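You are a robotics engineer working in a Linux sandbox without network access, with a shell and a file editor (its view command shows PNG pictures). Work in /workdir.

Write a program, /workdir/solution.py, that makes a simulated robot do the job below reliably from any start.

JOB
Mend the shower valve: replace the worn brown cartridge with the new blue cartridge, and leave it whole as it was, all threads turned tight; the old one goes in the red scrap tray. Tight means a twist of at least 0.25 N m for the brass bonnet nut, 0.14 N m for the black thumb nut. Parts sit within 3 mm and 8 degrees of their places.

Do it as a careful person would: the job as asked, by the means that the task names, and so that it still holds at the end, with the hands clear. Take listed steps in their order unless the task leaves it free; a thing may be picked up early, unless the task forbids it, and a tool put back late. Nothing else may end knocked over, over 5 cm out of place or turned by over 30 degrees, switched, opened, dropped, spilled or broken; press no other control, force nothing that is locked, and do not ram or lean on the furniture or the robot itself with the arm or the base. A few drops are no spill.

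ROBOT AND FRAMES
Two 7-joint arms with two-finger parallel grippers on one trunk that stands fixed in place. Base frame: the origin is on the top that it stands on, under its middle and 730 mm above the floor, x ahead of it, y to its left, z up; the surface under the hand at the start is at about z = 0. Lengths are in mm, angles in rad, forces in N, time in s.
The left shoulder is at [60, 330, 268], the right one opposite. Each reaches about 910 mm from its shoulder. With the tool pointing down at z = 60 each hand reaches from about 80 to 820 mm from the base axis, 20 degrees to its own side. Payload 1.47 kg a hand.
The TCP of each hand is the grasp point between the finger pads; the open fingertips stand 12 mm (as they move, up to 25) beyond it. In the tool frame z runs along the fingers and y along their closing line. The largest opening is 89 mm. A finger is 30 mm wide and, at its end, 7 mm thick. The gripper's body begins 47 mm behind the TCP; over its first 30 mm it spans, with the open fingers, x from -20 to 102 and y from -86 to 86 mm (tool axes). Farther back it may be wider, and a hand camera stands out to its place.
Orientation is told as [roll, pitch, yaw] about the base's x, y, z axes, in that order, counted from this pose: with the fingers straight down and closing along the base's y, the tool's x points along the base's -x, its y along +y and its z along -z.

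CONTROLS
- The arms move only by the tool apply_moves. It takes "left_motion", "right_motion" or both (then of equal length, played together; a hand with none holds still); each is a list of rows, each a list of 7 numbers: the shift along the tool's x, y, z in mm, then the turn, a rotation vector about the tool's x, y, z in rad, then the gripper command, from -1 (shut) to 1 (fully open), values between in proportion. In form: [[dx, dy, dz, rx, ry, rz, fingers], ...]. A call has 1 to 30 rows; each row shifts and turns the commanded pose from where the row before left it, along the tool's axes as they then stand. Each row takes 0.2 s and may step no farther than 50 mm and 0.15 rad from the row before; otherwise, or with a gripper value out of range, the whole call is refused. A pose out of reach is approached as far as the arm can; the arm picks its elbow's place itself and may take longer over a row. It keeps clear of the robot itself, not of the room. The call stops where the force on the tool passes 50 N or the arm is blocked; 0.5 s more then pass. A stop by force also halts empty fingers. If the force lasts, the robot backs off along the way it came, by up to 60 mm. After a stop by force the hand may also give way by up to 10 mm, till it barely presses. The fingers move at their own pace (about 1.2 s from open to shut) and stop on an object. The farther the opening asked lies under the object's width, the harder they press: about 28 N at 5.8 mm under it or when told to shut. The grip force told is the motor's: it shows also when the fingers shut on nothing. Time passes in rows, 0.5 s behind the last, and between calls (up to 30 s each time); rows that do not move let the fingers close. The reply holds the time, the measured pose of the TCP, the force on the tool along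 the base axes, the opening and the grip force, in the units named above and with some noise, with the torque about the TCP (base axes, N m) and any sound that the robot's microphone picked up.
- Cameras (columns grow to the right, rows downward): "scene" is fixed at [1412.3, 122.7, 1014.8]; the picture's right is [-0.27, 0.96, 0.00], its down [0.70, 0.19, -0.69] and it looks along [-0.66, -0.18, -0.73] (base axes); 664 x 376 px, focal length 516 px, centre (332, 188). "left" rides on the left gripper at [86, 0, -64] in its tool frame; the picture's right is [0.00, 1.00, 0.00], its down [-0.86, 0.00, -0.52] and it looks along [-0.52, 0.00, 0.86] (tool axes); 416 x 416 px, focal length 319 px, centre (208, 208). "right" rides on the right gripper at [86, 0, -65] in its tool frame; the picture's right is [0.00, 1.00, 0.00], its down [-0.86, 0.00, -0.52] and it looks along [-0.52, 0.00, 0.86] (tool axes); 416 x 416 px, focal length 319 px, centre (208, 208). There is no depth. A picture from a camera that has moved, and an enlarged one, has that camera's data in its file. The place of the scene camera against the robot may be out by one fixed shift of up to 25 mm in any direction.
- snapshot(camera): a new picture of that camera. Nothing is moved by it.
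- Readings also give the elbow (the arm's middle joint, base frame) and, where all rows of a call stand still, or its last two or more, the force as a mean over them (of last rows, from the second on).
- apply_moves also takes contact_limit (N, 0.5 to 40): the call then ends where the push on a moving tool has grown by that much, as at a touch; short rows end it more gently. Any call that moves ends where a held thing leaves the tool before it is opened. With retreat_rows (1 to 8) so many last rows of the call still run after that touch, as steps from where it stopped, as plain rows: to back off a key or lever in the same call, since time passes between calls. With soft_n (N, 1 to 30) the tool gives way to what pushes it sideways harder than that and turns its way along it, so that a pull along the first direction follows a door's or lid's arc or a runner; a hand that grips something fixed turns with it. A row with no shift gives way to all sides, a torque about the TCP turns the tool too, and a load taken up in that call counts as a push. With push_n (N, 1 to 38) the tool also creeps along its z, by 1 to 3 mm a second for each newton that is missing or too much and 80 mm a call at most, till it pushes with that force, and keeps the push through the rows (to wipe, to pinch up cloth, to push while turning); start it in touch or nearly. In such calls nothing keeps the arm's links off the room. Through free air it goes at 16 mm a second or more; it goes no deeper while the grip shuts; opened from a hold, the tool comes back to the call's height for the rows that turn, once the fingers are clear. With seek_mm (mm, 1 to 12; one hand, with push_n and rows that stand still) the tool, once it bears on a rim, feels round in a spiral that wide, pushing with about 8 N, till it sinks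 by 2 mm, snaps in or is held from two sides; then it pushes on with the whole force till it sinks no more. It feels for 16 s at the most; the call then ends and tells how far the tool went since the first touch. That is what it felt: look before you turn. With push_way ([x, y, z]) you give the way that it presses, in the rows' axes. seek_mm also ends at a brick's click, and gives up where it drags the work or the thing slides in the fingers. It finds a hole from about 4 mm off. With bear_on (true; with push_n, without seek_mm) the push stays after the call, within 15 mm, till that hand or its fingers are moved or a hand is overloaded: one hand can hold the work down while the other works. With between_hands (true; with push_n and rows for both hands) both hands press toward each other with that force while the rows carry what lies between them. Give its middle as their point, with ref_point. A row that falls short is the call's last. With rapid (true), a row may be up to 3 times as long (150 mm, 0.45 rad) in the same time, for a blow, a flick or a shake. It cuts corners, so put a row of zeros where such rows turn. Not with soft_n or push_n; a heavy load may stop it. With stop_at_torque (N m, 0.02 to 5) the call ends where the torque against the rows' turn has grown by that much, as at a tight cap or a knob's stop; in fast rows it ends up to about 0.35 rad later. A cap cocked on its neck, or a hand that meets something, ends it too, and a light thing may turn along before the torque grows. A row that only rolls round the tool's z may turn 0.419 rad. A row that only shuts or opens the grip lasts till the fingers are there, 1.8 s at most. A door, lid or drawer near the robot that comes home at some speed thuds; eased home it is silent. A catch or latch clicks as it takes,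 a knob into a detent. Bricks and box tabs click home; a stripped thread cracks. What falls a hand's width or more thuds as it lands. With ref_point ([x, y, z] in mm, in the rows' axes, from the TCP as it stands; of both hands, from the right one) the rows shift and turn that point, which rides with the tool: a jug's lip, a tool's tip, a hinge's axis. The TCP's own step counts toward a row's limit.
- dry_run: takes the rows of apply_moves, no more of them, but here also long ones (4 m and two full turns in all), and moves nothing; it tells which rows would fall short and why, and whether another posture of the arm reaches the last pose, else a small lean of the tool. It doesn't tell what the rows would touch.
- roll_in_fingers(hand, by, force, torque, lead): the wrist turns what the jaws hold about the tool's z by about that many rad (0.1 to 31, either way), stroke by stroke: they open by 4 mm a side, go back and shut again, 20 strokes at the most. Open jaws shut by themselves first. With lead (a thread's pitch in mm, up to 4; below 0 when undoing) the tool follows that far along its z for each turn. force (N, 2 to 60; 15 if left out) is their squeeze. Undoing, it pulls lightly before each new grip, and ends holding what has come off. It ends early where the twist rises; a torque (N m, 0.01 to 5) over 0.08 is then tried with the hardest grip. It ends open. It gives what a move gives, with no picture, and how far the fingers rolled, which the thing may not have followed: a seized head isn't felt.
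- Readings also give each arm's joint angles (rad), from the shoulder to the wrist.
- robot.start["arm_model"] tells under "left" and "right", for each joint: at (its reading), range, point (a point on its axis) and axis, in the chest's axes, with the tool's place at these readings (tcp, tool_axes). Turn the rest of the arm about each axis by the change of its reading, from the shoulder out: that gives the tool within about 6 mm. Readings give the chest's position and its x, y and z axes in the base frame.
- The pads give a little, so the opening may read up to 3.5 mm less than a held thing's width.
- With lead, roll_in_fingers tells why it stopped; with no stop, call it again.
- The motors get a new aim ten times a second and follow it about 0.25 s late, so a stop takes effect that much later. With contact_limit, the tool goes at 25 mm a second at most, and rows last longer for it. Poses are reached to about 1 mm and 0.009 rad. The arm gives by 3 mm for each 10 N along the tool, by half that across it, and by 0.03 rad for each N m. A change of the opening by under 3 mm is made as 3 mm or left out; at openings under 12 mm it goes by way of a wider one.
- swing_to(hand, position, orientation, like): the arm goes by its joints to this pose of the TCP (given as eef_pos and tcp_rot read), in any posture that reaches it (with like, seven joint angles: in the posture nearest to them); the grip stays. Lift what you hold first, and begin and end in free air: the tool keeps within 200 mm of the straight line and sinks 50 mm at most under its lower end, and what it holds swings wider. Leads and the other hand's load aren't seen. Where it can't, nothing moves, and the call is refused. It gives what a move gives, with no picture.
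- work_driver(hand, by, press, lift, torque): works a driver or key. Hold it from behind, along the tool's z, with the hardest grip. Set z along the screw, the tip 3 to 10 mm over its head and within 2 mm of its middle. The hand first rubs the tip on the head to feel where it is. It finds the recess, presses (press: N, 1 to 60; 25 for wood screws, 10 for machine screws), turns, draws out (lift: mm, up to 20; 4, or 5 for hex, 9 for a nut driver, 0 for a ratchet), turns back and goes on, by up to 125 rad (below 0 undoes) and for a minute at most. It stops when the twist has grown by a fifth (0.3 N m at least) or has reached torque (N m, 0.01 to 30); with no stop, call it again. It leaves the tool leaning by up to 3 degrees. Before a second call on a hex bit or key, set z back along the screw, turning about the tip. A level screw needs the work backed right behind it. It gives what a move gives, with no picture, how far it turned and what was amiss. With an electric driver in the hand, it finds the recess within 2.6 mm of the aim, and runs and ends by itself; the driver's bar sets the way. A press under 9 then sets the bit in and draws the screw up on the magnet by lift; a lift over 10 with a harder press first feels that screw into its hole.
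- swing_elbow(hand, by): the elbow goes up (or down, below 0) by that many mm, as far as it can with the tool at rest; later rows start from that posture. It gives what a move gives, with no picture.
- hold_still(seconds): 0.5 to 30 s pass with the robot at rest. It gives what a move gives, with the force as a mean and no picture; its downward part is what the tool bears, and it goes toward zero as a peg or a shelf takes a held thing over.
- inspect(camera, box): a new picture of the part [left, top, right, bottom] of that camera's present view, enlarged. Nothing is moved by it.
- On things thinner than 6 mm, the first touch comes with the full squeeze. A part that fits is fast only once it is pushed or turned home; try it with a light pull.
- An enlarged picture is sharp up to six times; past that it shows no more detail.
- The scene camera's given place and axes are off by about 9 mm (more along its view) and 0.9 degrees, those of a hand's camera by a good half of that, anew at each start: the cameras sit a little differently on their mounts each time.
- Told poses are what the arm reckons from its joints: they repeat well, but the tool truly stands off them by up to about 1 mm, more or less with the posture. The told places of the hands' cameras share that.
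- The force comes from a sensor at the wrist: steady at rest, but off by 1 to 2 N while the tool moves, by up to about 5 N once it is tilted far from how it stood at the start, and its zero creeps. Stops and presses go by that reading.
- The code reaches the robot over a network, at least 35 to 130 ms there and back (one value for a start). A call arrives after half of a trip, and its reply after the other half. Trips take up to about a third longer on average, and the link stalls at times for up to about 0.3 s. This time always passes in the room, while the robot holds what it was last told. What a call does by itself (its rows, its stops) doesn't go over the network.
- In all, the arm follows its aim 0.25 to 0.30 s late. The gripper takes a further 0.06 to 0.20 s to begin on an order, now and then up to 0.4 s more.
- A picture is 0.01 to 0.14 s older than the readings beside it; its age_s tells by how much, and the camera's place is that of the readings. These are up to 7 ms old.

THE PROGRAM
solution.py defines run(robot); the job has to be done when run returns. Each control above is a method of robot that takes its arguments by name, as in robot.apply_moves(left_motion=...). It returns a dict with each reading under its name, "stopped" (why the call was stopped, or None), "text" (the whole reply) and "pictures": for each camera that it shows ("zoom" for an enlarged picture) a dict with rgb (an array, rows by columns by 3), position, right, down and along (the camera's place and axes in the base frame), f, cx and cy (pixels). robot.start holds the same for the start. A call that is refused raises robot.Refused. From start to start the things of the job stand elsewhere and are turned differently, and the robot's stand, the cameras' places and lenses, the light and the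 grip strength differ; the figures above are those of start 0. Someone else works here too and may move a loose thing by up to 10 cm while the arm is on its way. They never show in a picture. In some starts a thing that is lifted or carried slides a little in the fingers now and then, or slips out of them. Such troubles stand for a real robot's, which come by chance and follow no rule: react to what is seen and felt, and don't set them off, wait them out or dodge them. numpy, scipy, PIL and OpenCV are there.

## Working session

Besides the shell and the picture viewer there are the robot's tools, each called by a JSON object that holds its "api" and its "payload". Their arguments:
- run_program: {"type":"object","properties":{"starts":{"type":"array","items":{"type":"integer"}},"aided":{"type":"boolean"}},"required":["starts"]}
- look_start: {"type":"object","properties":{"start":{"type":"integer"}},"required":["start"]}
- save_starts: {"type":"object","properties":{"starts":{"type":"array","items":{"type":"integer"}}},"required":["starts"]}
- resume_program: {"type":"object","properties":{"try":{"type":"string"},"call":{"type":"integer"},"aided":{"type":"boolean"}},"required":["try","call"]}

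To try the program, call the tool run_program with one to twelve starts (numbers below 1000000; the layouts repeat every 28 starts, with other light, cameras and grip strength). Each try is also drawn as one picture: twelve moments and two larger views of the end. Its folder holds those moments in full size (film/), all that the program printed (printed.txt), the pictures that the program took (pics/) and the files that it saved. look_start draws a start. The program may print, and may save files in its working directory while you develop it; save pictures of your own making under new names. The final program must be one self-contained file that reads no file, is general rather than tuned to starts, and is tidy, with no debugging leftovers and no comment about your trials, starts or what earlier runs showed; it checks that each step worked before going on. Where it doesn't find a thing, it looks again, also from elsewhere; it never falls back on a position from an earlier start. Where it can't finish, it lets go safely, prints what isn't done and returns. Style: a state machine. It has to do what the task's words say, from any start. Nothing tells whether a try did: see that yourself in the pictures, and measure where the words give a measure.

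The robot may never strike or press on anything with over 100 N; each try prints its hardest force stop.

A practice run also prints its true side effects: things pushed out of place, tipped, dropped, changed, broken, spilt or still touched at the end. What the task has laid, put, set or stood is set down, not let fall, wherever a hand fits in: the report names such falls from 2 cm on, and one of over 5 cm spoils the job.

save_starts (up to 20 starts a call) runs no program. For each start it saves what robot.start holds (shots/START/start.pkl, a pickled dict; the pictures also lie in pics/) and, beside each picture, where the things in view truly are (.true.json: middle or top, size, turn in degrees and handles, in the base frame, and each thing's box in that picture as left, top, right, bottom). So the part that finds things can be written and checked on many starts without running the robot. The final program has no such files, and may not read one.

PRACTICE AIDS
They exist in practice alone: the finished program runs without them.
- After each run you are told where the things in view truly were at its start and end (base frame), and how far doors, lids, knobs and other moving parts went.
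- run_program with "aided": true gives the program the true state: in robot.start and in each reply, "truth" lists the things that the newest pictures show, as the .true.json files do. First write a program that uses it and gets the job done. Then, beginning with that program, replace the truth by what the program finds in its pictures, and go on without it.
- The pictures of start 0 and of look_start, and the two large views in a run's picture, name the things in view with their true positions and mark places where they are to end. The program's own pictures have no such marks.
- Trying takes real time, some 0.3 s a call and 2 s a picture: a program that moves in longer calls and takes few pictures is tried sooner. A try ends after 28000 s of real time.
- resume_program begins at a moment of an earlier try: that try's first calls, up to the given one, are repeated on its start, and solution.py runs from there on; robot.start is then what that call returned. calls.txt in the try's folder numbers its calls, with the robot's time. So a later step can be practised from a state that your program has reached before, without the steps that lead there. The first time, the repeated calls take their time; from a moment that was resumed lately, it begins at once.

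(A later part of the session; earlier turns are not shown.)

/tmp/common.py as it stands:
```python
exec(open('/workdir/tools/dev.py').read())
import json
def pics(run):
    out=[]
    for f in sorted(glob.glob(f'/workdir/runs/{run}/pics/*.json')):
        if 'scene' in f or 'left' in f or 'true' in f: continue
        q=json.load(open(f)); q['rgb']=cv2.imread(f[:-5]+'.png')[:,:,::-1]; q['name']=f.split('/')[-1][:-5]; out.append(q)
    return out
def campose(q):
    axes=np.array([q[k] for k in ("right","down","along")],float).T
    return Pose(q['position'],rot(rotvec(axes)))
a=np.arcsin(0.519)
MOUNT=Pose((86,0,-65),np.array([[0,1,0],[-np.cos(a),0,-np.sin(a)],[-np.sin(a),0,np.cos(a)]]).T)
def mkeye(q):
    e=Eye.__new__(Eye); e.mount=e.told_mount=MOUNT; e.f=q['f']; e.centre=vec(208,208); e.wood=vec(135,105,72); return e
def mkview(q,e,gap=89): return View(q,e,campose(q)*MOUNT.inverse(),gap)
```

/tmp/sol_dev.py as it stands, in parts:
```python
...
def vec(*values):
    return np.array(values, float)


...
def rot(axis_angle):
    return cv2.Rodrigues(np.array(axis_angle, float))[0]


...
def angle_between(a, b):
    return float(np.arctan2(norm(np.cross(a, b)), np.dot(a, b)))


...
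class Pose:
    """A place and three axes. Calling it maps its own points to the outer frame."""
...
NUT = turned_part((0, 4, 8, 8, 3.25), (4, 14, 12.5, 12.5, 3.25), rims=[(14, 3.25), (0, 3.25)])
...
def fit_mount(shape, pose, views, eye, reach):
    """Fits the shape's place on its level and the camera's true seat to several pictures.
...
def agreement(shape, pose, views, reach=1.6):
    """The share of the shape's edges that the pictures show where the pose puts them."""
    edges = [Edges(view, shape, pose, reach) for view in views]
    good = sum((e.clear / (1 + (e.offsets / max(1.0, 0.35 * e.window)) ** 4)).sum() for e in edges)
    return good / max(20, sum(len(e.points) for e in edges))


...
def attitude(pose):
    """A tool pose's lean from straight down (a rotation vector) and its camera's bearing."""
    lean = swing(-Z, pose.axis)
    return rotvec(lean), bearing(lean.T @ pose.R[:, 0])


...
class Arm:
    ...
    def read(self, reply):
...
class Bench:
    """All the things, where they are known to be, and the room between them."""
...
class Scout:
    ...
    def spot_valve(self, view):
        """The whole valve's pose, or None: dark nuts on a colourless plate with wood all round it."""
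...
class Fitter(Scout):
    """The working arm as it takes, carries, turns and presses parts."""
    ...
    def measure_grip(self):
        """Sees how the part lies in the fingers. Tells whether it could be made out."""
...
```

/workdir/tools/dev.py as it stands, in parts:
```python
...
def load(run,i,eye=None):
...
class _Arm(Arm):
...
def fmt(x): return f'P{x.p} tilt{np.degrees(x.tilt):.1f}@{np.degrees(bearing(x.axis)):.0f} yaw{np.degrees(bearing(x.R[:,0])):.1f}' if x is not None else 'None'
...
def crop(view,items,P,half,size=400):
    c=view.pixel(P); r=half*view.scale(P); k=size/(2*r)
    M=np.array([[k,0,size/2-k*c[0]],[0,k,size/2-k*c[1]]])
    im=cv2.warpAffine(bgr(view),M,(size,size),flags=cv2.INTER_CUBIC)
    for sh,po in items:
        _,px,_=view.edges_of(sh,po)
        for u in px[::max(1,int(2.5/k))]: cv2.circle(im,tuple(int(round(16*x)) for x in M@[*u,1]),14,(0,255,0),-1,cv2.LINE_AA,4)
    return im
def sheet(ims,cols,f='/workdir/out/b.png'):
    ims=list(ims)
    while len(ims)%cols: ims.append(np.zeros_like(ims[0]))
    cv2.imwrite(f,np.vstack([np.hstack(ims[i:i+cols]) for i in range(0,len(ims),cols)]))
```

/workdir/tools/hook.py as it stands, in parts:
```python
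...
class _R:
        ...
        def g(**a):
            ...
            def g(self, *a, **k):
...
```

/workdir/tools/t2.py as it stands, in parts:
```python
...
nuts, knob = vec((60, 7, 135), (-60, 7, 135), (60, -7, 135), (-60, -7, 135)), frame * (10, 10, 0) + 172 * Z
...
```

{"api": "run_program", "payload": {"starts": [77,101,82,84,85,86,87,88,89,91,95,96]}}

```text
start 77: the program ran to its end; ended at 1703 s after 620 calls; force stops 0; side effects: none; picture: runs/037_start77/film.png
truly, at the start (base frame, mm): new blue cartridge middle [455.0, 49.0, 60.0], turned -126.0 degrees; white shower knob middle [488.0, -71.0, 155.0], turned 45.0 degrees; nickel cover plate middle [488.0, -71.0, 127.0], turned 45.0 degrees; black thumb nut middle [445.0, -113.0, 128.0], turned 45.0 degrees; black thumb nut middle [530.0, -28.0, 128.0], turned 45.0 degrees; red scrap tray top [778.0, 64.0, 16.0], turned 45.0 degrees; leaflet middle [305.0, 112.0, 133.0], turned 45.0 degrees; shower valve board middle [523.0, -106.0, 12.0], turned 45.0 degrees; shower valve middle [488.0, -71.0, 74.0], turned 45.0 degrees
truly, at the end (base frame, mm): new blue cartridge middle [488.0, -71.0, 107.0], turned -96.0 degrees; white shower knob middle [488.0, -70.0, 155.0], turned 158.0 degrees; nickel cover plate middle [488.0, -71.0, 127.0], turned 45.0 degrees; black thumb nut middle [446.0, -113.0, 128.0], turned -48.0 degrees; black thumb nut middle [530.0, -28.0, 128.0], turned -40.0 degrees; worn brown cartridge middle [788.0, 62.0, 30.0], turned 158.0 degrees; red scrap tray top [778.0, 64.0, 16.0], turned 45.0 degrees; red scrap tray middle [778.0, 64.0, 27.0], turned 45.0 degrees; shower valve middle [488.0, -71.0, 74.0], turned 45.0 degrees; shower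 valve board middle [523.0, -106.0, 12.0], turned 45.0 degrees
park, knob: it slipped out of the fingers
fit_on, brass bonnet nut: it slipped out of the fingers

start 101: the program ran to its end; ended at 1628 s after 604 calls; force stops 0; side effects: none; picture: runs/037_start101/film.png
truly, at the start (base frame, mm): new blue cartridge middle [571.0, 33.0, 60.0], turned -11.0 degrees; white shower knob middle [594.0, -106.0, 155.0], turned 45.0 degrees; nickel cover plate middle [594.0, -106.0, 127.0], turned 45.0 degrees; black thumb nut middle [552.0, -148.0, 128.0], turned 45.0 degrees; black thumb nut middle [636.0, -64.0, 128.0], turned 45.0 degrees; red scrap tray top [884.0, 28.0, 16.0], turned 45.0 degrees; leaflet middle [388.0, 94.0, 133.0], turned 43.0 degrees; shower valve middle [594.0, -106.0, 74.0], turned 45.0 degrees; shower valve board middle [629.0, -141.0, 12.0], turned 45.0 degrees
truly, at the end (base frame, mm): new blue cartridge middle [594.0, -106.0, 107.0], turned -40.0 degrees; white shower knob middle [594.0, -106.0, 156.0], turned 45.0 degrees; nickel cover plate middle [594.0, -106.0, 127.0], turned 45.0 degrees; black thumb nut middle [552.0, -148.0, 128.0], turned 112.0 degrees; black thumb nut middle [636.0, -64.0, 128.0], turned -47.0 degrees; worn brown cartridge middle [875.0, 46.0, 30.0], turned 128.0 degrees; red scrap tray top [884.0, 28.0, 16.0], turned 45.0 degrees; red scrap tray middle [884.0, 28.0, 27.0], turned 45.0 degrees; shower valve middle [594.0, -106.0, 74.0], turned 45.0 degrees; shower valve board middle [629.0, -141.0, 12.0], turned 45.0 degrees; light bulb middle [-14.0, 622.0, 202.0], turned 135.0 degrees
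park, black thumb nut: it slipped out of the fingers
pick_up, black thumb nut: the fingers shut to 0 mm, not on it

start 82: the program ran to its end; ended at 1551 s after 573 calls; force stops 0; side effects: none; picture: runs/037_start82/film.png
truly, at the start (base frame, mm): new blue cartridge middle [459.0, 55.0, 40.0], turned 153.0 degrees; white shower knob middle [523.0, -106.0, 155.0], turned 45.0 degrees; nickel cover plate middle [523.0, -106.0, 127.0], turned 45.0 degrees; black thumb nut middle [481.0, -148.0, 128.0], turned 45.0 degrees; black thumb nut middle [566.0, -64.0, 128.0], turned 45.0 degrees; red scrap tray top [813.0, 28.0, 16.0], turned 45.0 degrees; leaflet middle [340.0, 77.0, 133.0], turned 45.0 degrees; shower valve middle [523.0, -106.0, 74.0], turned 45.0 degrees; shower valve board middle [559.0, -141.0, 12.0], turned 45.0 degrees
truly, at the end (base frame, mm): new blue cartridge middle [523.0, -106.0, 107.0], turned 147.0 degrees; white shower knob middle [524.0, -106.0, 155.0], turned 45.0 degrees; nickel cover plate middle [523.0, -106.0, 127.0], turned 45.0 degrees; black thumb nut middle [481.0, -148.0, 128.0], turned -61.0 degrees; black thumb nut middle [566.0, -63.0, 128.0], turned -46.0 degrees; worn brown cartridge middle [828.0, 23.0, 30.0], turned 158.0 degrees; red scrap tray top [813.0, 28.0, 16.0], turned 45.0 degrees; red scrap tray middle [813.0, 28.0, 27.0], turned 45.0 degrees; shower valve middle [523.0, -106.0, 74.0], turned 45.0 degrees; shower valve board middle [559.0, -141.0, 12.0], turned 45.0 degrees
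pick_up, brass bonnet nut: the fingers touched something on the way in

start 84: the program ran to its end; ended at 1437 s after 529 calls; force stops 0; side effects: none; picture: runs/037_start84/film.png
truly, at the start (base frame, mm): new blue cartridge middle [602.0, 57.0, 60.0], turned 79.0 degrees; white shower knob middle [523.0, -106.0, 155.0], turned 45.0 degrees; nickel cover plate middle [523.0, -106.0, 127.0], turned 45.0 degrees; black thumb nut middle [481.0, -148.0, 128.0], turned 45.0 degrees; black thumb nut middle [566.0, -64.0, 128.0], turned 45.0 degrees; red scrap tray top [813.0, 28.0, 16.0], turned 45.0 degrees; leaflet middle [350.0, 67.0, 133.0], turned 46.0 degrees; shower valve middle [523.0, -106.0, 74.0], turned 45.0 degrees; shower valve board middle [559.0, -141.0, 12.0], turned 45.0 degrees
truly, at the end (base frame, mm): new blue cartridge middle [523.0, -106.0, 107.0], turned 85.0 degrees; white shower knob middle [523.0, -106.0, 155.0], turned 51.0 degrees; nickel cover plate middle [523.0, -106.0, 127.0], turned 45.0 degrees; black thumb nut middle [481.0, -149.0, 128.0], turned -4.0 degrees; black thumb nut middle [566.0, -64.0, 128.0], turned -55.0 degrees; worn brown cartridge middle [839.0, 20.0, 30.0], turned 158.0 degrees; red scrap tray top [813.0, 28.0, 16.0], turned 45.0 degrees; red scrap tray middle [813.0, 28.0, 27.0], turned 45.0 degrees; shower valve middle [523.0, -106.0, 74.0], turned 45.0 degrees; shower valve board middle [559.0, -141.0, 12.0], turned 45.0 degrees

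start 85: the program ran to its end; ended at 1675 s after 607 calls; force stops 0; side effects: none; picture: runs/037_start85/film.png
truly, at the start (base frame, mm): new blue cartridge middle [605.0, 111.0, 60.0], turned 90.0 degrees; white shower knob middle [523.0, -106.0, 155.0], turned 45.0 degrees; nickel cover plate middle [523.0, -106.0, 127.0], turned 45.0 degrees; black thumb nut middle [481.0, -148.0, 128.0], turned 45.0 degrees; black thumb nut middle [566.0, -64.0, 128.0], turned 45.0 degrees; red scrap tray top [813.0, 28.0, 16.0], turned 45.0 degrees; leaflet middle [326.0, 86.0, 133.0], turned 44.0 degrees; shower valve middle [523.0, -106.0, 74.0], turned 45.0 degrees; shower valve board middle [559.0, -141.0, 12.0], turned 45.0 degrees
truly, at the end (base frame, mm): new blue cartridge middle [524.0, -106.0, 107.0], turned 90.0 degrees; white shower knob middle [524.0, -106.0, 156.0], turned 41.0 degrees; nickel cover plate middle [524.0, -106.0, 127.0], turned 46.0 degrees; black thumb nut middle [482.0, -148.0, 128.0], turned 162.0 degrees; black thumb nut middle [566.0, -63.0, 128.0], turned -151.0 degrees; worn brown cartridge middle [822.0, 31.0, 30.0], turned 158.0 degrees; red scrap tray top [813.0, 28.0, 16.0], turned 45.0 degrees; red scrap tray middle [813.0, 28.0, 27.0], turned 45.0 degrees; shower valve middle [524.0, -106.0, 74.0], turned 45.0 degrees; shower valve board middle [559.0, -141.0, 12.0], turned 45.0 degrees
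fit_on, black thumb nut: it slipped out of the fingers
pick_up, knob: the fingers shut to 0 mm, not on it

start 86: the program ran to its end; ended at 1464 s after 529 calls; force stops 0; side effects: none; picture: runs/037_start86/film.png
truly, at the start (base frame, mm): new blue cartridge middle [462.0, -19.0, 60.0], turned -159.0 degrees; white shower knob middle [523.0, -106.0, 155.0], turned 45.0 degrees; nickel cover plate middle [523.0, -106.0, 127.0], turned 45.0 degrees; black thumb nut middle [481.0, -148.0, 128.0], turned 45.0 degrees; black thumb nut middle [566.0, -64.0, 128.0], turned 45.0 degrees; red scrap tray top [708.0, 125.0, 16.0], turned 133.0 degrees; shower valve middle [523.0, -106.0, 74.0], turned 45.0 degrees; leaflet middle [342.0, 78.0, 133.0], turned 45.0 degrees; shower valve board middle [559.0, -141.0, 12.0], turned 45.0 degrees
truly, at the end (base frame, mm): new blue cartridge middle [524.0, -105.0, 107.0], turned -159.0 degrees; white shower knob middle [524.0, -105.0, 155.0], turned 45.0 degrees; nickel cover plate middle [524.0, -106.0, 127.0], turned 45.0 degrees; black thumb nut middle [481.0, -148.0, 128.0], turned -47.0 degrees; black thumb nut middle [566.0, -63.0, 128.0], turned -24.0 degrees; worn brown cartridge middle [708.0, 138.0, 30.0], turned -173.0 degrees; red scrap tray top [708.0, 125.0, 16.0], turned 133.0 degrees; red scrap tray middle [708.0, 125.0, 27.0], turned 133.0 degrees; shower valve middle [524.0, -106.0, 74.0], turned 45.0 degrees; shower valve board middle [559.0, -141.0, 12.0], turned 45.0 degrees; leaflet middle [342.0, 78.0, 133.0], turned 45.0 degrees

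start 87: the program ran to its end; ended at 1512 s after 548 calls; force stops 0; side effects: none; picture: runs/037_start87/film.png
truly, at the start (base frame, mm): new blue cartridge middle [519.0, 232.0, 60.0], turned 153.0 degrees; white shower knob middle [453.0, 35.0, 155.0], turned 45.0 degrees; nickel cover plate middle [453.0, 35.0, 127.0], turned 45.0 degrees; black thumb nut middle [410.0, -7.0, 128.0], turned 45.0 degrees; black thumb nut middle [495.0, 78.0, 128.0], turned 45.0 degrees; red scrap tray top [623.0, 272.0, 16.0], turned -58.0 degrees; leaflet middle [227.0, 259.0, 133.0], turned 50.0 degrees; shower valve middle [453.0, 35.0, 74.0], turned 45.0 degrees; shower valve board middle [488.0, 0.0, 12.0], turned 45.0 degrees; red scrap tray middle [623.0, 272.0, 27.0], turned -58.0 degrees
truly, at the end (base frame, mm): new blue cartridge middle [453.0, 36.0, 107.0], turned 92.0 degrees; white shower knob middle [453.0, 36.0, 155.0], turned 45.0 degrees; nickel cover plate middle [453.0, 36.0, 127.0], turned 45.0 degrees; black thumb nut middle [410.0, -7.0, 128.0], turned -44.0 degrees; black thumb nut middle [495.0, 78.0, 128.0], turned -45.0 degrees; worn brown cartridge middle [612.0, 274.0, 30.0], turned -169.0 degrees; red scrap tray top [623.0, 272.0, 16.0], turned -58.0 degrees; red scrap tray middle [623.0, 272.0, 27.0], turned -58.0 degrees; shower valve middle [453.0, 36.0, 74.0], turned 45.0 degrees; shower valve board middle [488.0, 0.0, 12.0], turned 45.0 degrees; leaflet middle [227.0, 259.0, 133.0], turned 50.0 degrees

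start 88: the program ran to its end; ended at 1510 s after 560 calls; force stops 0; side effects: none; picture: runs/037_start88/film.png
truly, at the start (base frame, mm): new blue cartridge middle [462.0, 204.0, 60.0], turned -68.0 degrees; white shower knob middle [382.0, 35.0, 155.0], turned 45.0 degrees; nickel cover plate middle [382.0, 35.0, 127.0], turned 45.0 degrees; black thumb nut middle [340.0, -7.0, 128.0], turned 45.0 degrees; black thumb nut middle [424.0, 78.0, 128.0], turned 45.0 degrees; red scrap tray top [672.0, 170.0, 16.0], turned 45.0 degrees; leaflet middle [245.0, 177.0, 162.0], turned 73.0 degrees; shower valve middle [382.0, 35.0, 74.0], turned 45.0 degrees
truly, at the end (base frame, mm): new blue cartridge middle [382.0, 35.0, 107.0], turned -68.0 degrees; white shower knob middle [382.0, 35.0, 155.0], turned 46.0 degrees; nickel cover plate middle [382.0, 35.0, 127.0], turned 45.0 degrees; black thumb nut middle [340.0, -7.0, 128.0], turned -56.0 degrees; black thumb nut middle [425.0, 78.0, 128.0], turned -24.0 degrees; worn brown cartridge middle [679.0, 167.0, 30.0], turned 157.0 degrees; red scrap tray top [672.0, 170.0, 16.0], turned 45.0 degrees; red scrap tray middle [672.0, 170.0, 27.0], turned 45.0 degrees; shower valve middle [382.0, 35.0, 74.0], turned 45.0 degrees; shower valve board middle [417.0, 0.0, 12.0], turned 45.0 degrees
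take_off, cover plate: it does not come free

start 89: the program ran to its end; ended at 1468 s after 539 calls; force stops 0; side effects: none; picture: runs/037_start89/film.png
truly, at the start (base frame, mm): new blue cartridge middle [592.0, 84.0, 60.0], turned -175.0 degrees; white shower knob middle [523.0, -106.0, 155.0], turned 45.0 degrees; brass bonnet nut middle [523.0, -106.0, 101.0], turned 45.0 degrees; nickel cover plate middle [523.0, -106.0, 127.0], turned 45.0 degrees; black thumb nut middle [481.0, -148.0, 128.0], turned 45.0 degrees; black thumb nut middle [566.0, -64.0, 128.0], turned 45.0 degrees; red scrap tray top [709.0, 27.0, 16.0], turned -21.0 degrees; leaflet middle [337.0, 84.0, 133.0], turned 46.0 degrees; shower valve middle [523.0, -106.0, 74.0], turned 45.0 degrees; red scrap tray middle [709.0, 27.0, 27.0], turned -21.0 degrees; shower valve board middle [559.0, -141.0, 12.0], turned 45.0 degrees
truly, at the end (base frame, mm): new blue cartridge middle [524.0, -106.0, 107.0], turned -176.0 degrees; white shower knob middle [524.0, -106.0, 156.0], turned 45.0 degrees; brass bonnet nut middle [524.0, -106.0, 101.0], turned -63.0 degrees; nickel cover plate middle [524.0, -106.0, 127.0], turned 45.0 degrees; black thumb nut middle [481.0, -148.0, 128.0], turned -49.0 degrees; black thumb nut middle [566.0, -64.0, 128.0], turned -47.0 degrees; worn brown cartridge middle [722.0, 23.0, 30.0], turned 108.0 degrees; red scrap tray top [709.0, 27.0, 16.0], turned -21.0 degrees; red scrap tray middle [709.0, 27.0, 27.0], turned -21.0 degrees; shower valve middle [524.0, -106.0, 74.0], turned 45.0 degrees; shower valve board middle [559.0, -141.0, 12.0], turned 45.0 degrees

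start 91: the program ran to its end; ended at 1770 s after 823 calls; force stops 0; side effects: none; picture: runs/037_start91/film.png
truly, at the start (base frame, mm): new blue cartridge middle [593.0, 118.0, 60.0], turned 57.0 degrees; white shower knob middle [523.0, -106.0, 155.0], turned 45.0 degrees; nickel cover plate middle [523.0, -106.0, 127.0], turned 45.0 degrees; black thumb nut middle [481.0, -148.0, 128.0], turned 45.0 degrees; black thumb nut middle [566.0, -64.0, 128.0], turned 45.0 degrees; red scrap tray top [813.0, 28.0, 16.0], turned 45.0 degrees; leaflet middle [340.0, 77.0, 133.0], turned 45.0 degrees; shower valve middle [523.0, -106.0, 74.0], turned 45.0 degrees; shower valve board middle [559.0, -141.0, 12.0], turned 45.0 degrees
truly, at the end (base frame, mm): new blue cartridge middle [524.0, -106.0, 107.0], turned 57.0 degrees; white shower knob middle [524.0, -106.0, 155.0], turned 45.0 degrees; nickel cover plate middle [524.0, -106.0, 127.0], turned 45.0 degrees; black thumb nut middle [566.0, -63.0, 128.0], turned -46.0 degrees; worn brown cartridge middle [832.0, 20.0, 30.0], turned 158.0 degrees; red scrap tray top [813.0, 28.0, 16.0], turned 45.0 degrees; red scrap tray middle [813.0, 28.0, 27.0], turned 45.0 degrees; shower valve middle [524.0, -106.0, 74.0], turned 45.0 degrees; shower valve board middle [559.0, -141.0, 12.0], turned 45.0 degrees
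fit_on, black thumb nut: it does not find its way on
fit_on, black thumb nut: it does not find its way on

start 95: the program ran to its end; ended at 1569 s after 564 calls; force stops 0; side effects: none; picture: runs/037_start95/film.png
truly, at the start (base frame, mm): new blue cartridge middle [566.0, 63.0, 60.0], turned -51.0 degrees; white shower knob middle [523.0, -106.0, 155.0], turned 45.0 degrees; nickel cover plate middle [523.0, -106.0, 127.0], turned 45.0 degrees; black thumb nut middle [481.0, -148.0, 128.0], turned 45.0 degrees; black thumb nut middle [566.0, -64.0, 128.0], turned 45.0 degrees; red scrap tray top [813.0, 28.0, 16.0], turned 45.0 degrees; leaflet middle [349.0, 71.0, 133.0], turned 47.0 degrees; shower valve middle [523.0, -106.0, 74.0], turned 45.0 degrees; shower valve board middle [559.0, -141.0, 12.0], turned 45.0 degrees
truly, at the end (base frame, mm): new blue cartridge middle [524.0, -106.0, 107.0], turned -52.0 degrees; white shower knob middle [524.0, -106.0, 155.0], turned 46.0 degrees; nickel cover plate middle [524.0, -106.0, 127.0], turned 45.0 degrees; black thumb nut middle [481.0, -149.0, 128.0], turned -2.0 degrees; black thumb nut middle [566.0, -64.0, 128.0], turned -46.0 degrees; worn brown cartridge middle [826.0, 27.0, 30.0], turned 158.0 degrees; red scrap tray top [813.0, 28.0, 16.0], turned 45.0 degrees; red scrap tray middle [813.0, 28.0, 27.0], turned 45.0 degrees; shower valve middle [524.0, -106.0, 74.0], turned 45.0 degrees; shower valve board middle [559.0, -141.0, 12.0], turned 45.0 degrees
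park, brass bonnet nut: it slipped out of the fingers

start 96: the program ran to its end; ended at 1455 s after 529 calls; force stops 0; side effects: none; picture: runs/037_start96/film.png
truly, at the start (base frame, mm): new blue cartridge middle [583.0, 45.0, 60.0], turned 25.0 degrees; white shower knob middle [523.0, -106.0, 155.0], turned 45.0 degrees; nickel cover plate middle [523.0, -106.0, 127.0], turned 45.0 degrees; black thumb nut middle [481.0, -148.0, 128.0], turned 45.0 degrees; black thumb nut middle [566.0, -64.0, 128.0], turned 45.0 degrees; red scrap tray top [813.0, 28.0, 16.0], turned 45.0 degrees; leaflet middle [328.0, 91.0, 133.0], turned 44.0 degrees; shower valve middle [523.0, -106.0, 74.0], turned 45.0 degrees; shower valve board middle [559.0, -141.0, 12.0], turned 45.0 degrees
truly, at the end (base frame, mm): new blue cartridge middle [524.0, -106.0, 107.0], turned 25.0 degrees; white shower knob middle [524.0, -106.0, 155.0], turned 44.0 degrees; nickel cover plate middle [524.0, -106.0, 127.0], turned 45.0 degrees; black thumb nut middle [481.0, -149.0, 128.0], turned -3.0 degrees; black thumb nut middle [566.0, -64.0, 128.0], turned -45.0 degrees; worn brown cartridge middle [838.0, 19.0, 30.0], turned 159.0 degrees; red scrap tray top [813.0, 28.0, 16.0], turned 45.0 degrees; red scrap tray middle [813.0, 28.0, 27.0], turned 45.0 degrees; shower valve middle [524.0, -106.0, 74.0], turned 45.0 degrees; shower valve board middle [559.0, -141.0, 12.0], turned 45.0 degrees; radio tuning knob middle [-14.0, 760.0, 206.0], turned to 0.0 degrees (shut 0.0, open 270.0)
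truly, parts that move: radio tuning knob turns from 0 (shut) to 270 (open) degrees: 0 at the start, 0 to 0 on the way, 0 at the end
```

View /workdir/runs/037_start91/film.png

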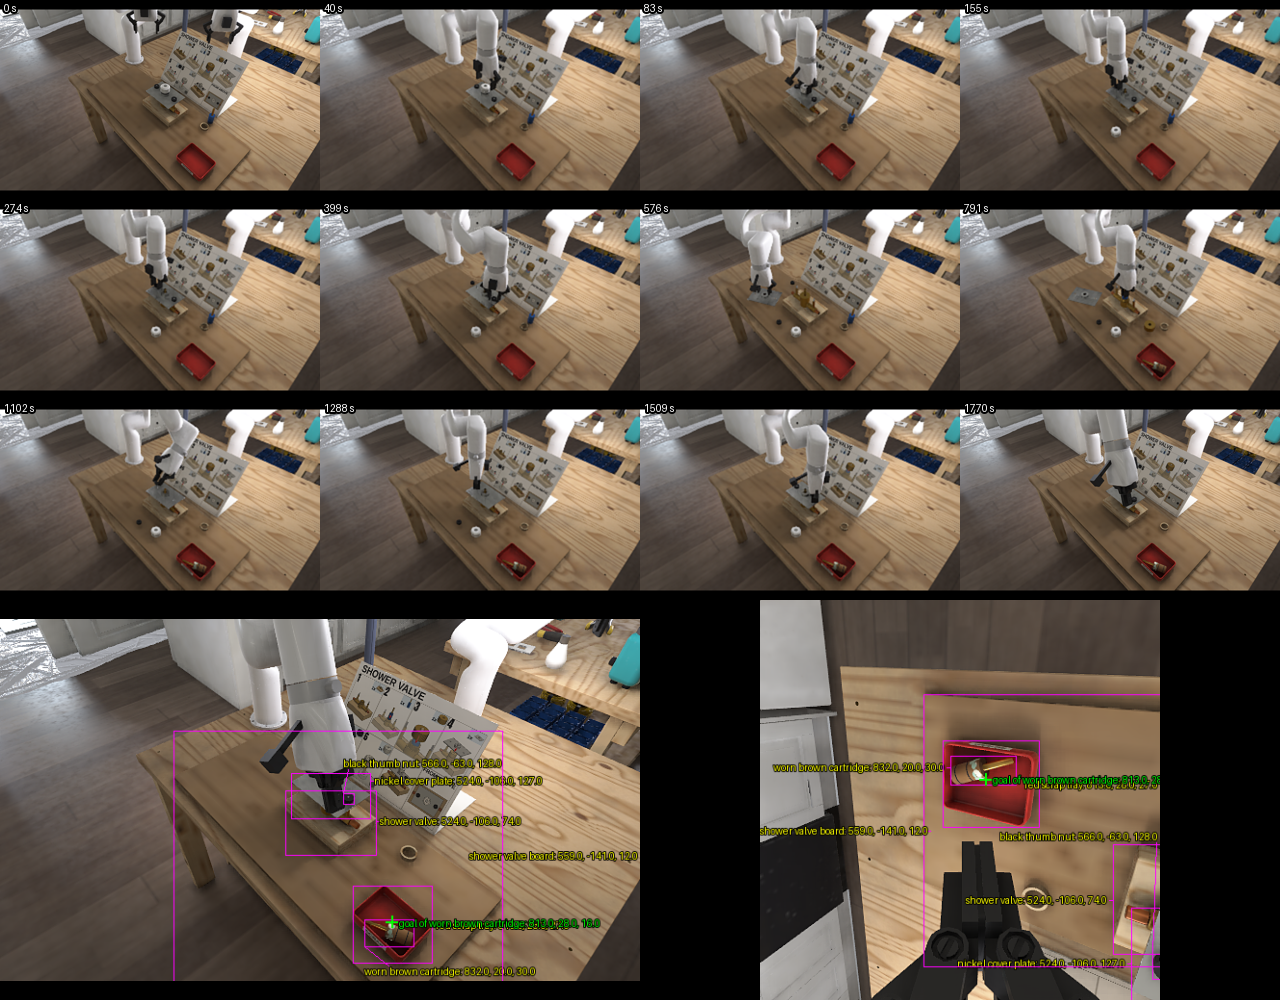

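```bash
cd /workdir && md5sum solution.py runs/037_start91/solution.py && ls runs/037_start91/film runs/037_start91/pics/*.png | sed 's/.*\///' | tr '\n' ' '; echo; for s in 77 101 82 84 85 86 87 88 89 91 95 96; do echo $s rolls $(grep -c roll_in_fingers runs/037_start$s/calls.txt); done | tr '\n' ';'
```

```text
575c89f59685e671067e62dbd6922b77  solution.py
575c89f59685e671067e62dbd6922b77  runs/037_start91/solution.py
000_left.png 000_right.png 000_scene.png 008_right.png 011_right.png 013_right.png 016_right.png 018_right.png 021_right.png 023_right.png 026_right.png 030_zoom.png 033_zoom.png 035_zoom.png 038_zoom.png 069_zoom.png 129_zoom.png 187_zoom.png 209_zoom.png 243_zoom.png 267_zoom.png 268_zoom.png 272_right.png 280_zoom.png 283_zoom.png 292_zoom.png 294_zoom.png 295_zoom.png 333_zoom.png 336_zoom.png 346_zoom.png 348_zoom.png 349_zoom.png 379_zoom.png 381_zoom.png 389_right.png 391_zoom.png 415_zoom.png 417_zoom.png 427_zoom.png 429_zoom.png 430_zoom.png 441_zoom.png 451_zoom.png 461_zoom.png 471_zoom.png 482_zoom.png 492_zoom.png 502_zoom.png 512_zoom.png 522_zoom.png 532_zoom.png 543_zoom.png 553_zoom.png 557_zoom.png 559_zoom.png 560_zoom.png 571_zoom.png 581_zoom.png 591_zoom.png 601_zoom.png 612_zoom.png 622_zoom.png 633_zoom.png 643_zoom.png 653_zoom.png 663_zoom.png 673_zoom.png 684_zoom.png 686_zoom.png 692_zoom.png 694_zoom.png 696_zoom.png 705_zoom.png 707_zoom.png 708_zoom.png 753_zoom.png 755_zoom.png 763_zoom.png 765_zoom.png 766_zoom.png 811_zoom.png 813_zoom.png 821_zoom.png 823_zoom.png 824_zoom.png 839_zoom.png 876_zoom.png 878_zoom.png  film: 00_0s.png 01_40s.png 02_83s.png 03_155s.png 04_274s.png 05_399s.png 06_576s.png 07_791s.png 08_1102s.png 09_1288s.png 10_1509s.png 11_1770s.png 
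77 rolls 50;101 rolls 50;82 rolls 50;84 rolls 50;85 rolls 50;86 rolls 50;87 rolls 50;88 rolls 50;89 rolls 50;91 rolls 50;95 rolls 50;96 rolls 50;
```

```bash
cd /workdir && cat > /tmp/v.py <<'E'
exec(open('/tmp/common.py').read())
ims=[]
for s in (77,101,82,84,85,86,87,88,89,91,95,96):
    fs=sorted(glob.glob(f'/workdir/runs/037_start{s}/pics/*_zoom.png'))
    ims.append(cv2.putText(cv2.resize(cv2.imread(fs[-2]),(380,380)),str(s),(5,25),0,0.8,(0,255,255),2))
sheet(ims,4,'/workdir/out/a.png')
P={p['name'][:3]:p for p in pics('037_start91')}
names=['417','427','429','430','441','451','553','557','560','571','686','694','696','705','708']
sheet([cv2.putText(cv2.resize(np.ascontiguousarray(P[n]['rgb'][:,:,::-1]),(330,330)),n,(5,20),0,0.6,(0,255,255),2) for n in names],5)
E
python /tmp/v.py
```

```text
(no output)
```

View /workdir/out/a.png

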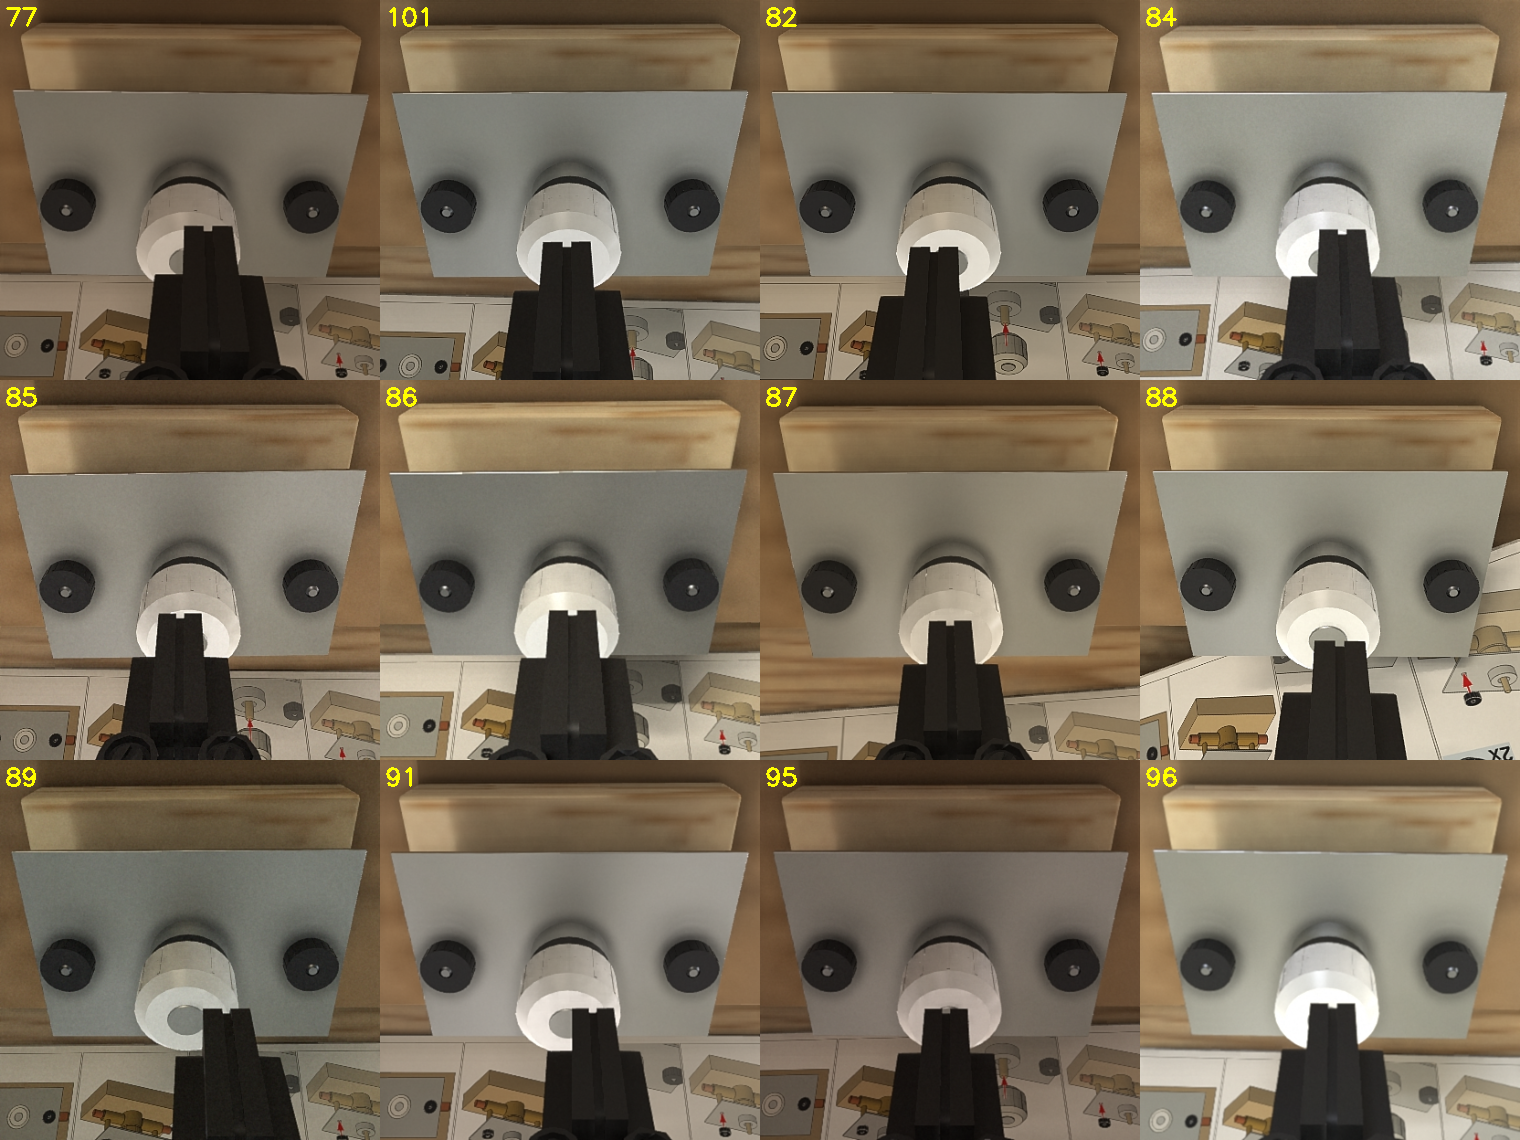

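View /workdir/out/b.png

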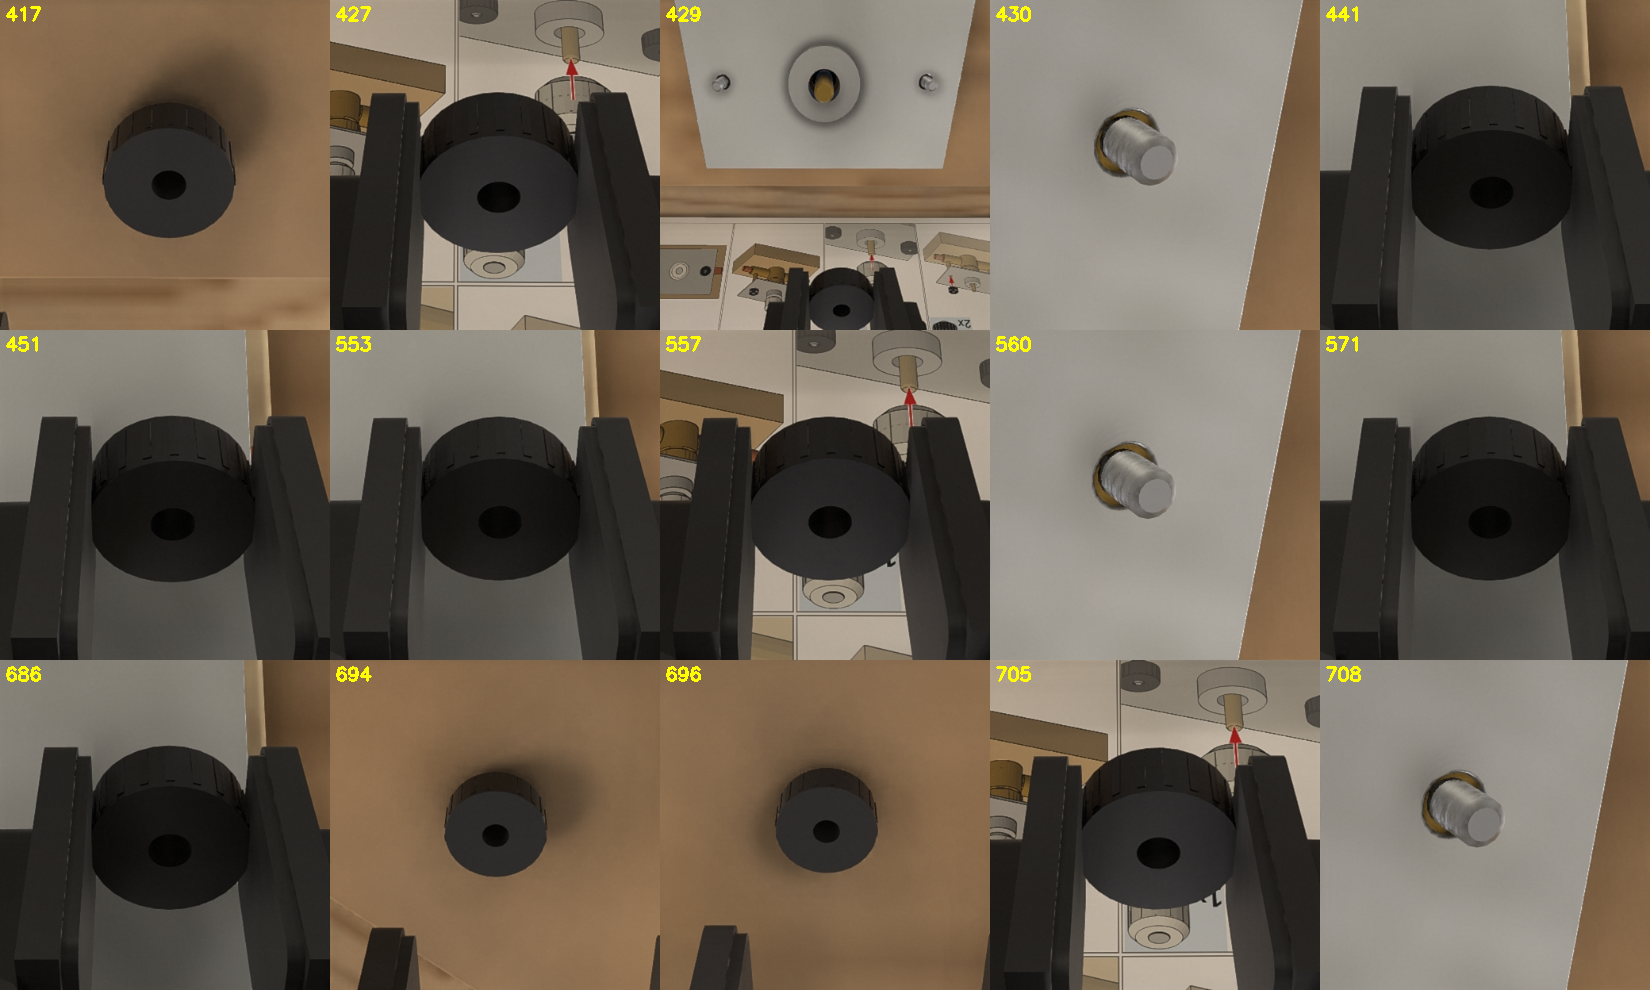

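```bash
cd /workdir && cat > /tmp/n91.py <<'E'
exec(open('/tmp/common.py').read())
run='037_start91'
PL=pics(run); P={p['name'][:3]:p for p in PL}
e=mkeye(PL[0]); b=Bench(); face=b.face
V=[mkview(q,e) for q in PL[1:9]]
f=Fitter.__new__(Fitter); f.bench=b; f.eye=e; f.arm=_Arm(V[0]); f.load=None; f.failed=[]
pose=f.spot_valve(V[0]); pose=fit_mount(face,pose,V[:5],e,16); pose=fit_mount(face,pose,V,e,5); print(fmt(pose),agreement(face,pose,V[5:]),e.mount.p-MOUNT.p)
nut=b.nuts[0]; ims=[]
for n in ['427','441','451','553','557','571','686','705','763']:
    v=mkview(P[n],e,23); f.arm=_Arm(v); f.view=lambda *a,**k: v
    f.load=nut,Pose((0,0,31),rot(X*np.pi)); ok=f.measure_grip(); g=f.load[1]
    print(n,ok,'grip',g.p,'axis',g.axis,'tool',v.tool.p,'lean',np.degrees(attitude(v.tool)[0]),'foot',v.tool(g.p),'agree %.2f'%agreement(NUT,v.tool*g,[v]))
    ims.append(crop(v,[(NUT,v.tool*g)],(v.tool*g)(NUT.middle),24,330))
sheet(ims,5)
E
python /tmp/n91.py; sed -n '372,400p' runs/037_start91/calls.txt | tr '\n' ';'
```

```text
P[ 521.61 -105.78    0.  ] tilt0.0@0 yaw-134.6 0.7394349813633803 [  9.53  -6.26 -12.14]
427 True grip [ 0.48  0.04 28.27] axis [ 0.  0. -1.] tool [474.41 -68.21 260.58] lean [-0.15  0.04  0.  ] foot [474.7  -68.65 232.31] agree 0.96
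441 True grip [ 0.66  0.03 28.06] axis [ 0.  0. -1.] tool [ 470.15 -137.21  172.27] lean [-31.76 -26.92   0.  ] foot [ 482.54 -151.8   151.74] agree 0.89
451 True grip [ 0.66  0.04 28.05] axis [ 0.01  0.   -1.  ] tool [ 470.18 -138.04  174.08] lean [-31.46 -27.15   0.  ] foot [ 482.67 -152.48  153.53] agree 0.89
553 True grip [ 0.58  0.09 27.67] axis [ 0.04 -0.   -1.  ] tool [ 472.37 -136.    169.48] lean [-32.35 -26.3    0.  ] foot [ 484.24 -150.64  149.21] agree 0.88
557 True grip [ 0.47  0.12 27.76] axis [ 0.04 -0.   -1.  ] tool [476.09 -67.69 259.93] lean [-0.2  -0.25  0.  ] foot [476.46 -68.2  232.17] agree 0.94
571 True grip [ 0.61  0.1  27.64] axis [ 0.04 -0.   -1.  ] tool [ 471.62 -137.55  169.57] lean [-32.31 -25.95   0.  ] foot [ 483.34 -152.19  149.26] agree 0.87
686 True grip [ 0.5   0.12 27.5 ] axis [ 0.06 -0.01 -1.  ] tool [ 472.14 -136.35  180.99] lean [-31.38 -26.88   0.  ] foot [ 484.15 -150.48  160.67] agree 0.85
705 True grip [ 1.4   0.1  29.12] axis [ 0. -0. -1.] tool [476.49 -67.66 260.07] lean [-0.54  0.04  0.  ] foot [477.38 -69.   230.97] agree 0.96
763 True grip [ 0.8   0.12 28.04] axis [ 0.01 -0.   -1.  ] tool [476.22 -66.98 260.28] lean [-0.1   0.17  0.  ] foot [476.62 -67.67 232.24] agree 0.96
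372 985.9 s inspect;373 986.2 s dry_run;374 987.4 s apply_moves;375 988.6 s apply_moves;376 989.4 s apply_moves;377 991.0 s apply_moves;378 992.5 s apply_moves;379 993.7 s apply_moves;380 997.1 s apply_moves;381 997.2 s inspect;382 998.5 s apply_moves;383 998.6 s inspect;384 999.2 s inspect;385 1001.5 s apply_moves;386 1002.3 s apply_moves;387 1003.1 s apply_moves;388 1004.0 s apply_moves;389 1004.8 s apply_moves;390 1005.9 s apply_moves;391 1006.8 s apply_moves;392 1007.6 s apply_moves;393 1008.4 s apply_moves;394 1009.4 s apply_moves;395 1009.5 s inspect;396 1012.6 s apply_moves;397 1013.4 s apply_moves;398 1014.2 s apply_moves;399 1015.0 s apply_moves;400 1016.3 s apply_moves;
```

View /workdir/out/b.png

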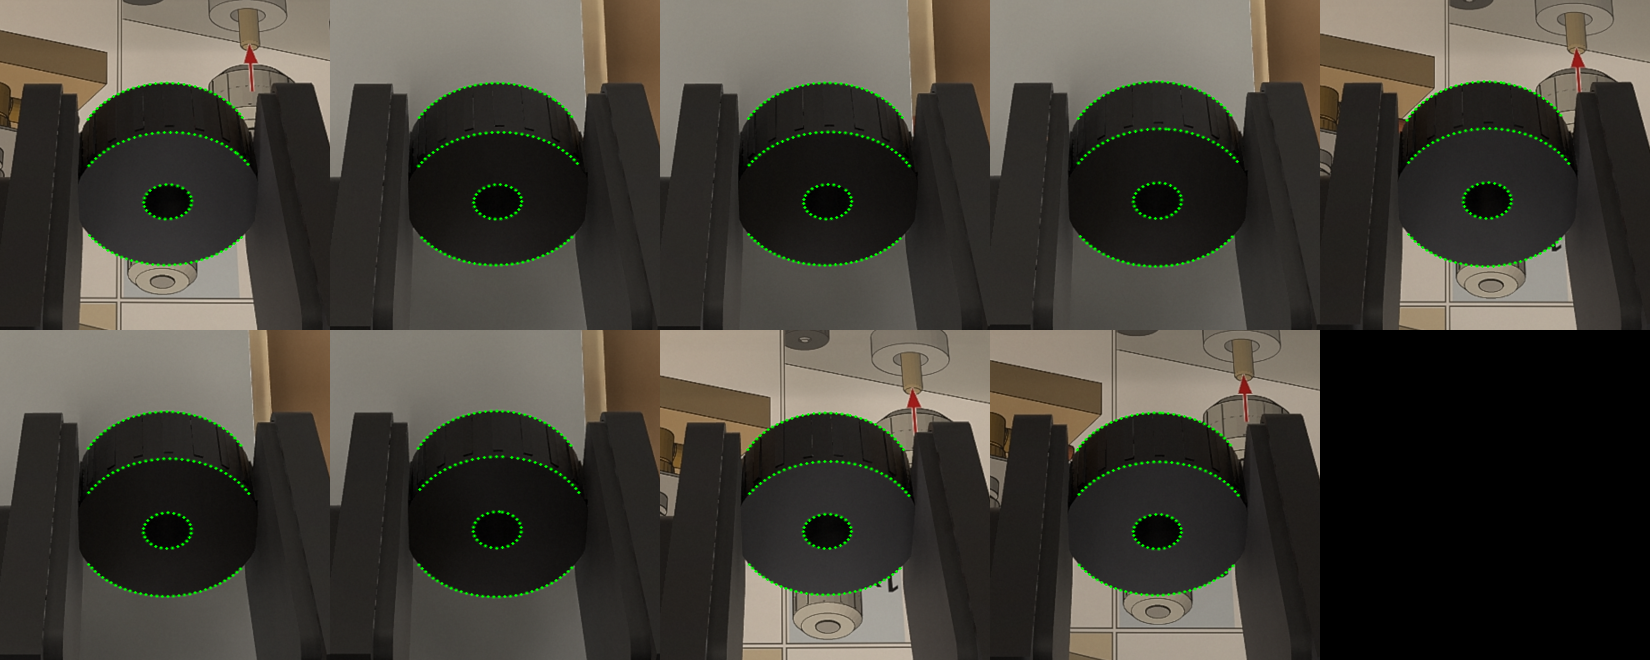

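```bash
cd /workdir && cat > /tmp/n91b.py <<'E'
exec(open('/tmp/n91.py').read().split("nut=b.nuts[0]")[0])
nut=b.nuts[0]; v=mkview(P['427'],e,23); f.arm=_Arm(v); f.view=lambda *a,**k: v
rng=np.random.default_rng(0); ims=[]; res=[]
for k in range(40):
    g0=Pose(vec(0,0,31)+rng.normal(0,1,3)*(1,0,1),rot(X*np.pi)@rot(Z*rng.uniform(0,6.3)))
    f.load=nut,g0; ok=f.measure_grip(); g=f.load[1]; tilt=np.degrees(angle_between(g.axis,-Z)); res.append((round(tilt),round(float(agreement(NUT,v.tool*g,[v])),2)))
    if tilt>10 and len(ims)<3: ims.append(crop(v,[(NUT,v.tool*g)],(v.tool*g)(NUT.middle),24,330)); print(g0.p,g.p,g.axis)
print(res)
if ims: sheet(ims,3)
E
python /tmp/n91b.py; grep -n "def view\|past\|dump" tools/hook.py | head
```

```text
P[ 521.61 -105.78    0.  ] tilt0.0@0 yaw-134.6 0.7394349813633803 [  9.53  -6.26 -12.14]
[(0, 0.96), (0, 0.96), (0, 0.96), (0, 0.96), (0, 0.96), (0, 0.96), (0, 0.96), (0, 0.96), (0, 0.96), (0, 0.96), (0, 0.96), (0, 0.96), (0, 0.96), (0, 0.96), (0, 0.96), (0, 0.96), (0, 0.96), (0, 0.96), (0, 0.96), (0, 0.96), (0, 0.96), (0, 0.96), (0, 0.96), (0, 0.96), (0, 0.96), (0, 0.96), (0, 0.96), (0, 0.96), (0, 0.96), (0, 0.96), (0, 0.96), (0, 0.96), (0, 0.96), (0, 0.96), (0, 0.96), (0, 0.96), (0, 0.96), (0, 0.96), (0, 0.96), (0, 0.96)]
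101:def _vw2(self, point=None, half=None, past_load=True):
102:    v = _vw(self, point, half, past_load); v.idx = _G['i'] = _G.get('i', -1) + 1
106:    _pk.dump(dict(f=v.f, cx=v.centre[0] + .5, cy=v.centre[1] + .5, tool=P(v.tool), gap=v.gap, mount=P(self.eye.mount), wood=self.eye.wood, front=self.front,
107:                  load=self.load and (b.parts.index(self.load[0]), P(self.load[1])), past=past_load, poses=[P(t.pose) for t in things], seated=[p.seated for p in b.parts],
```

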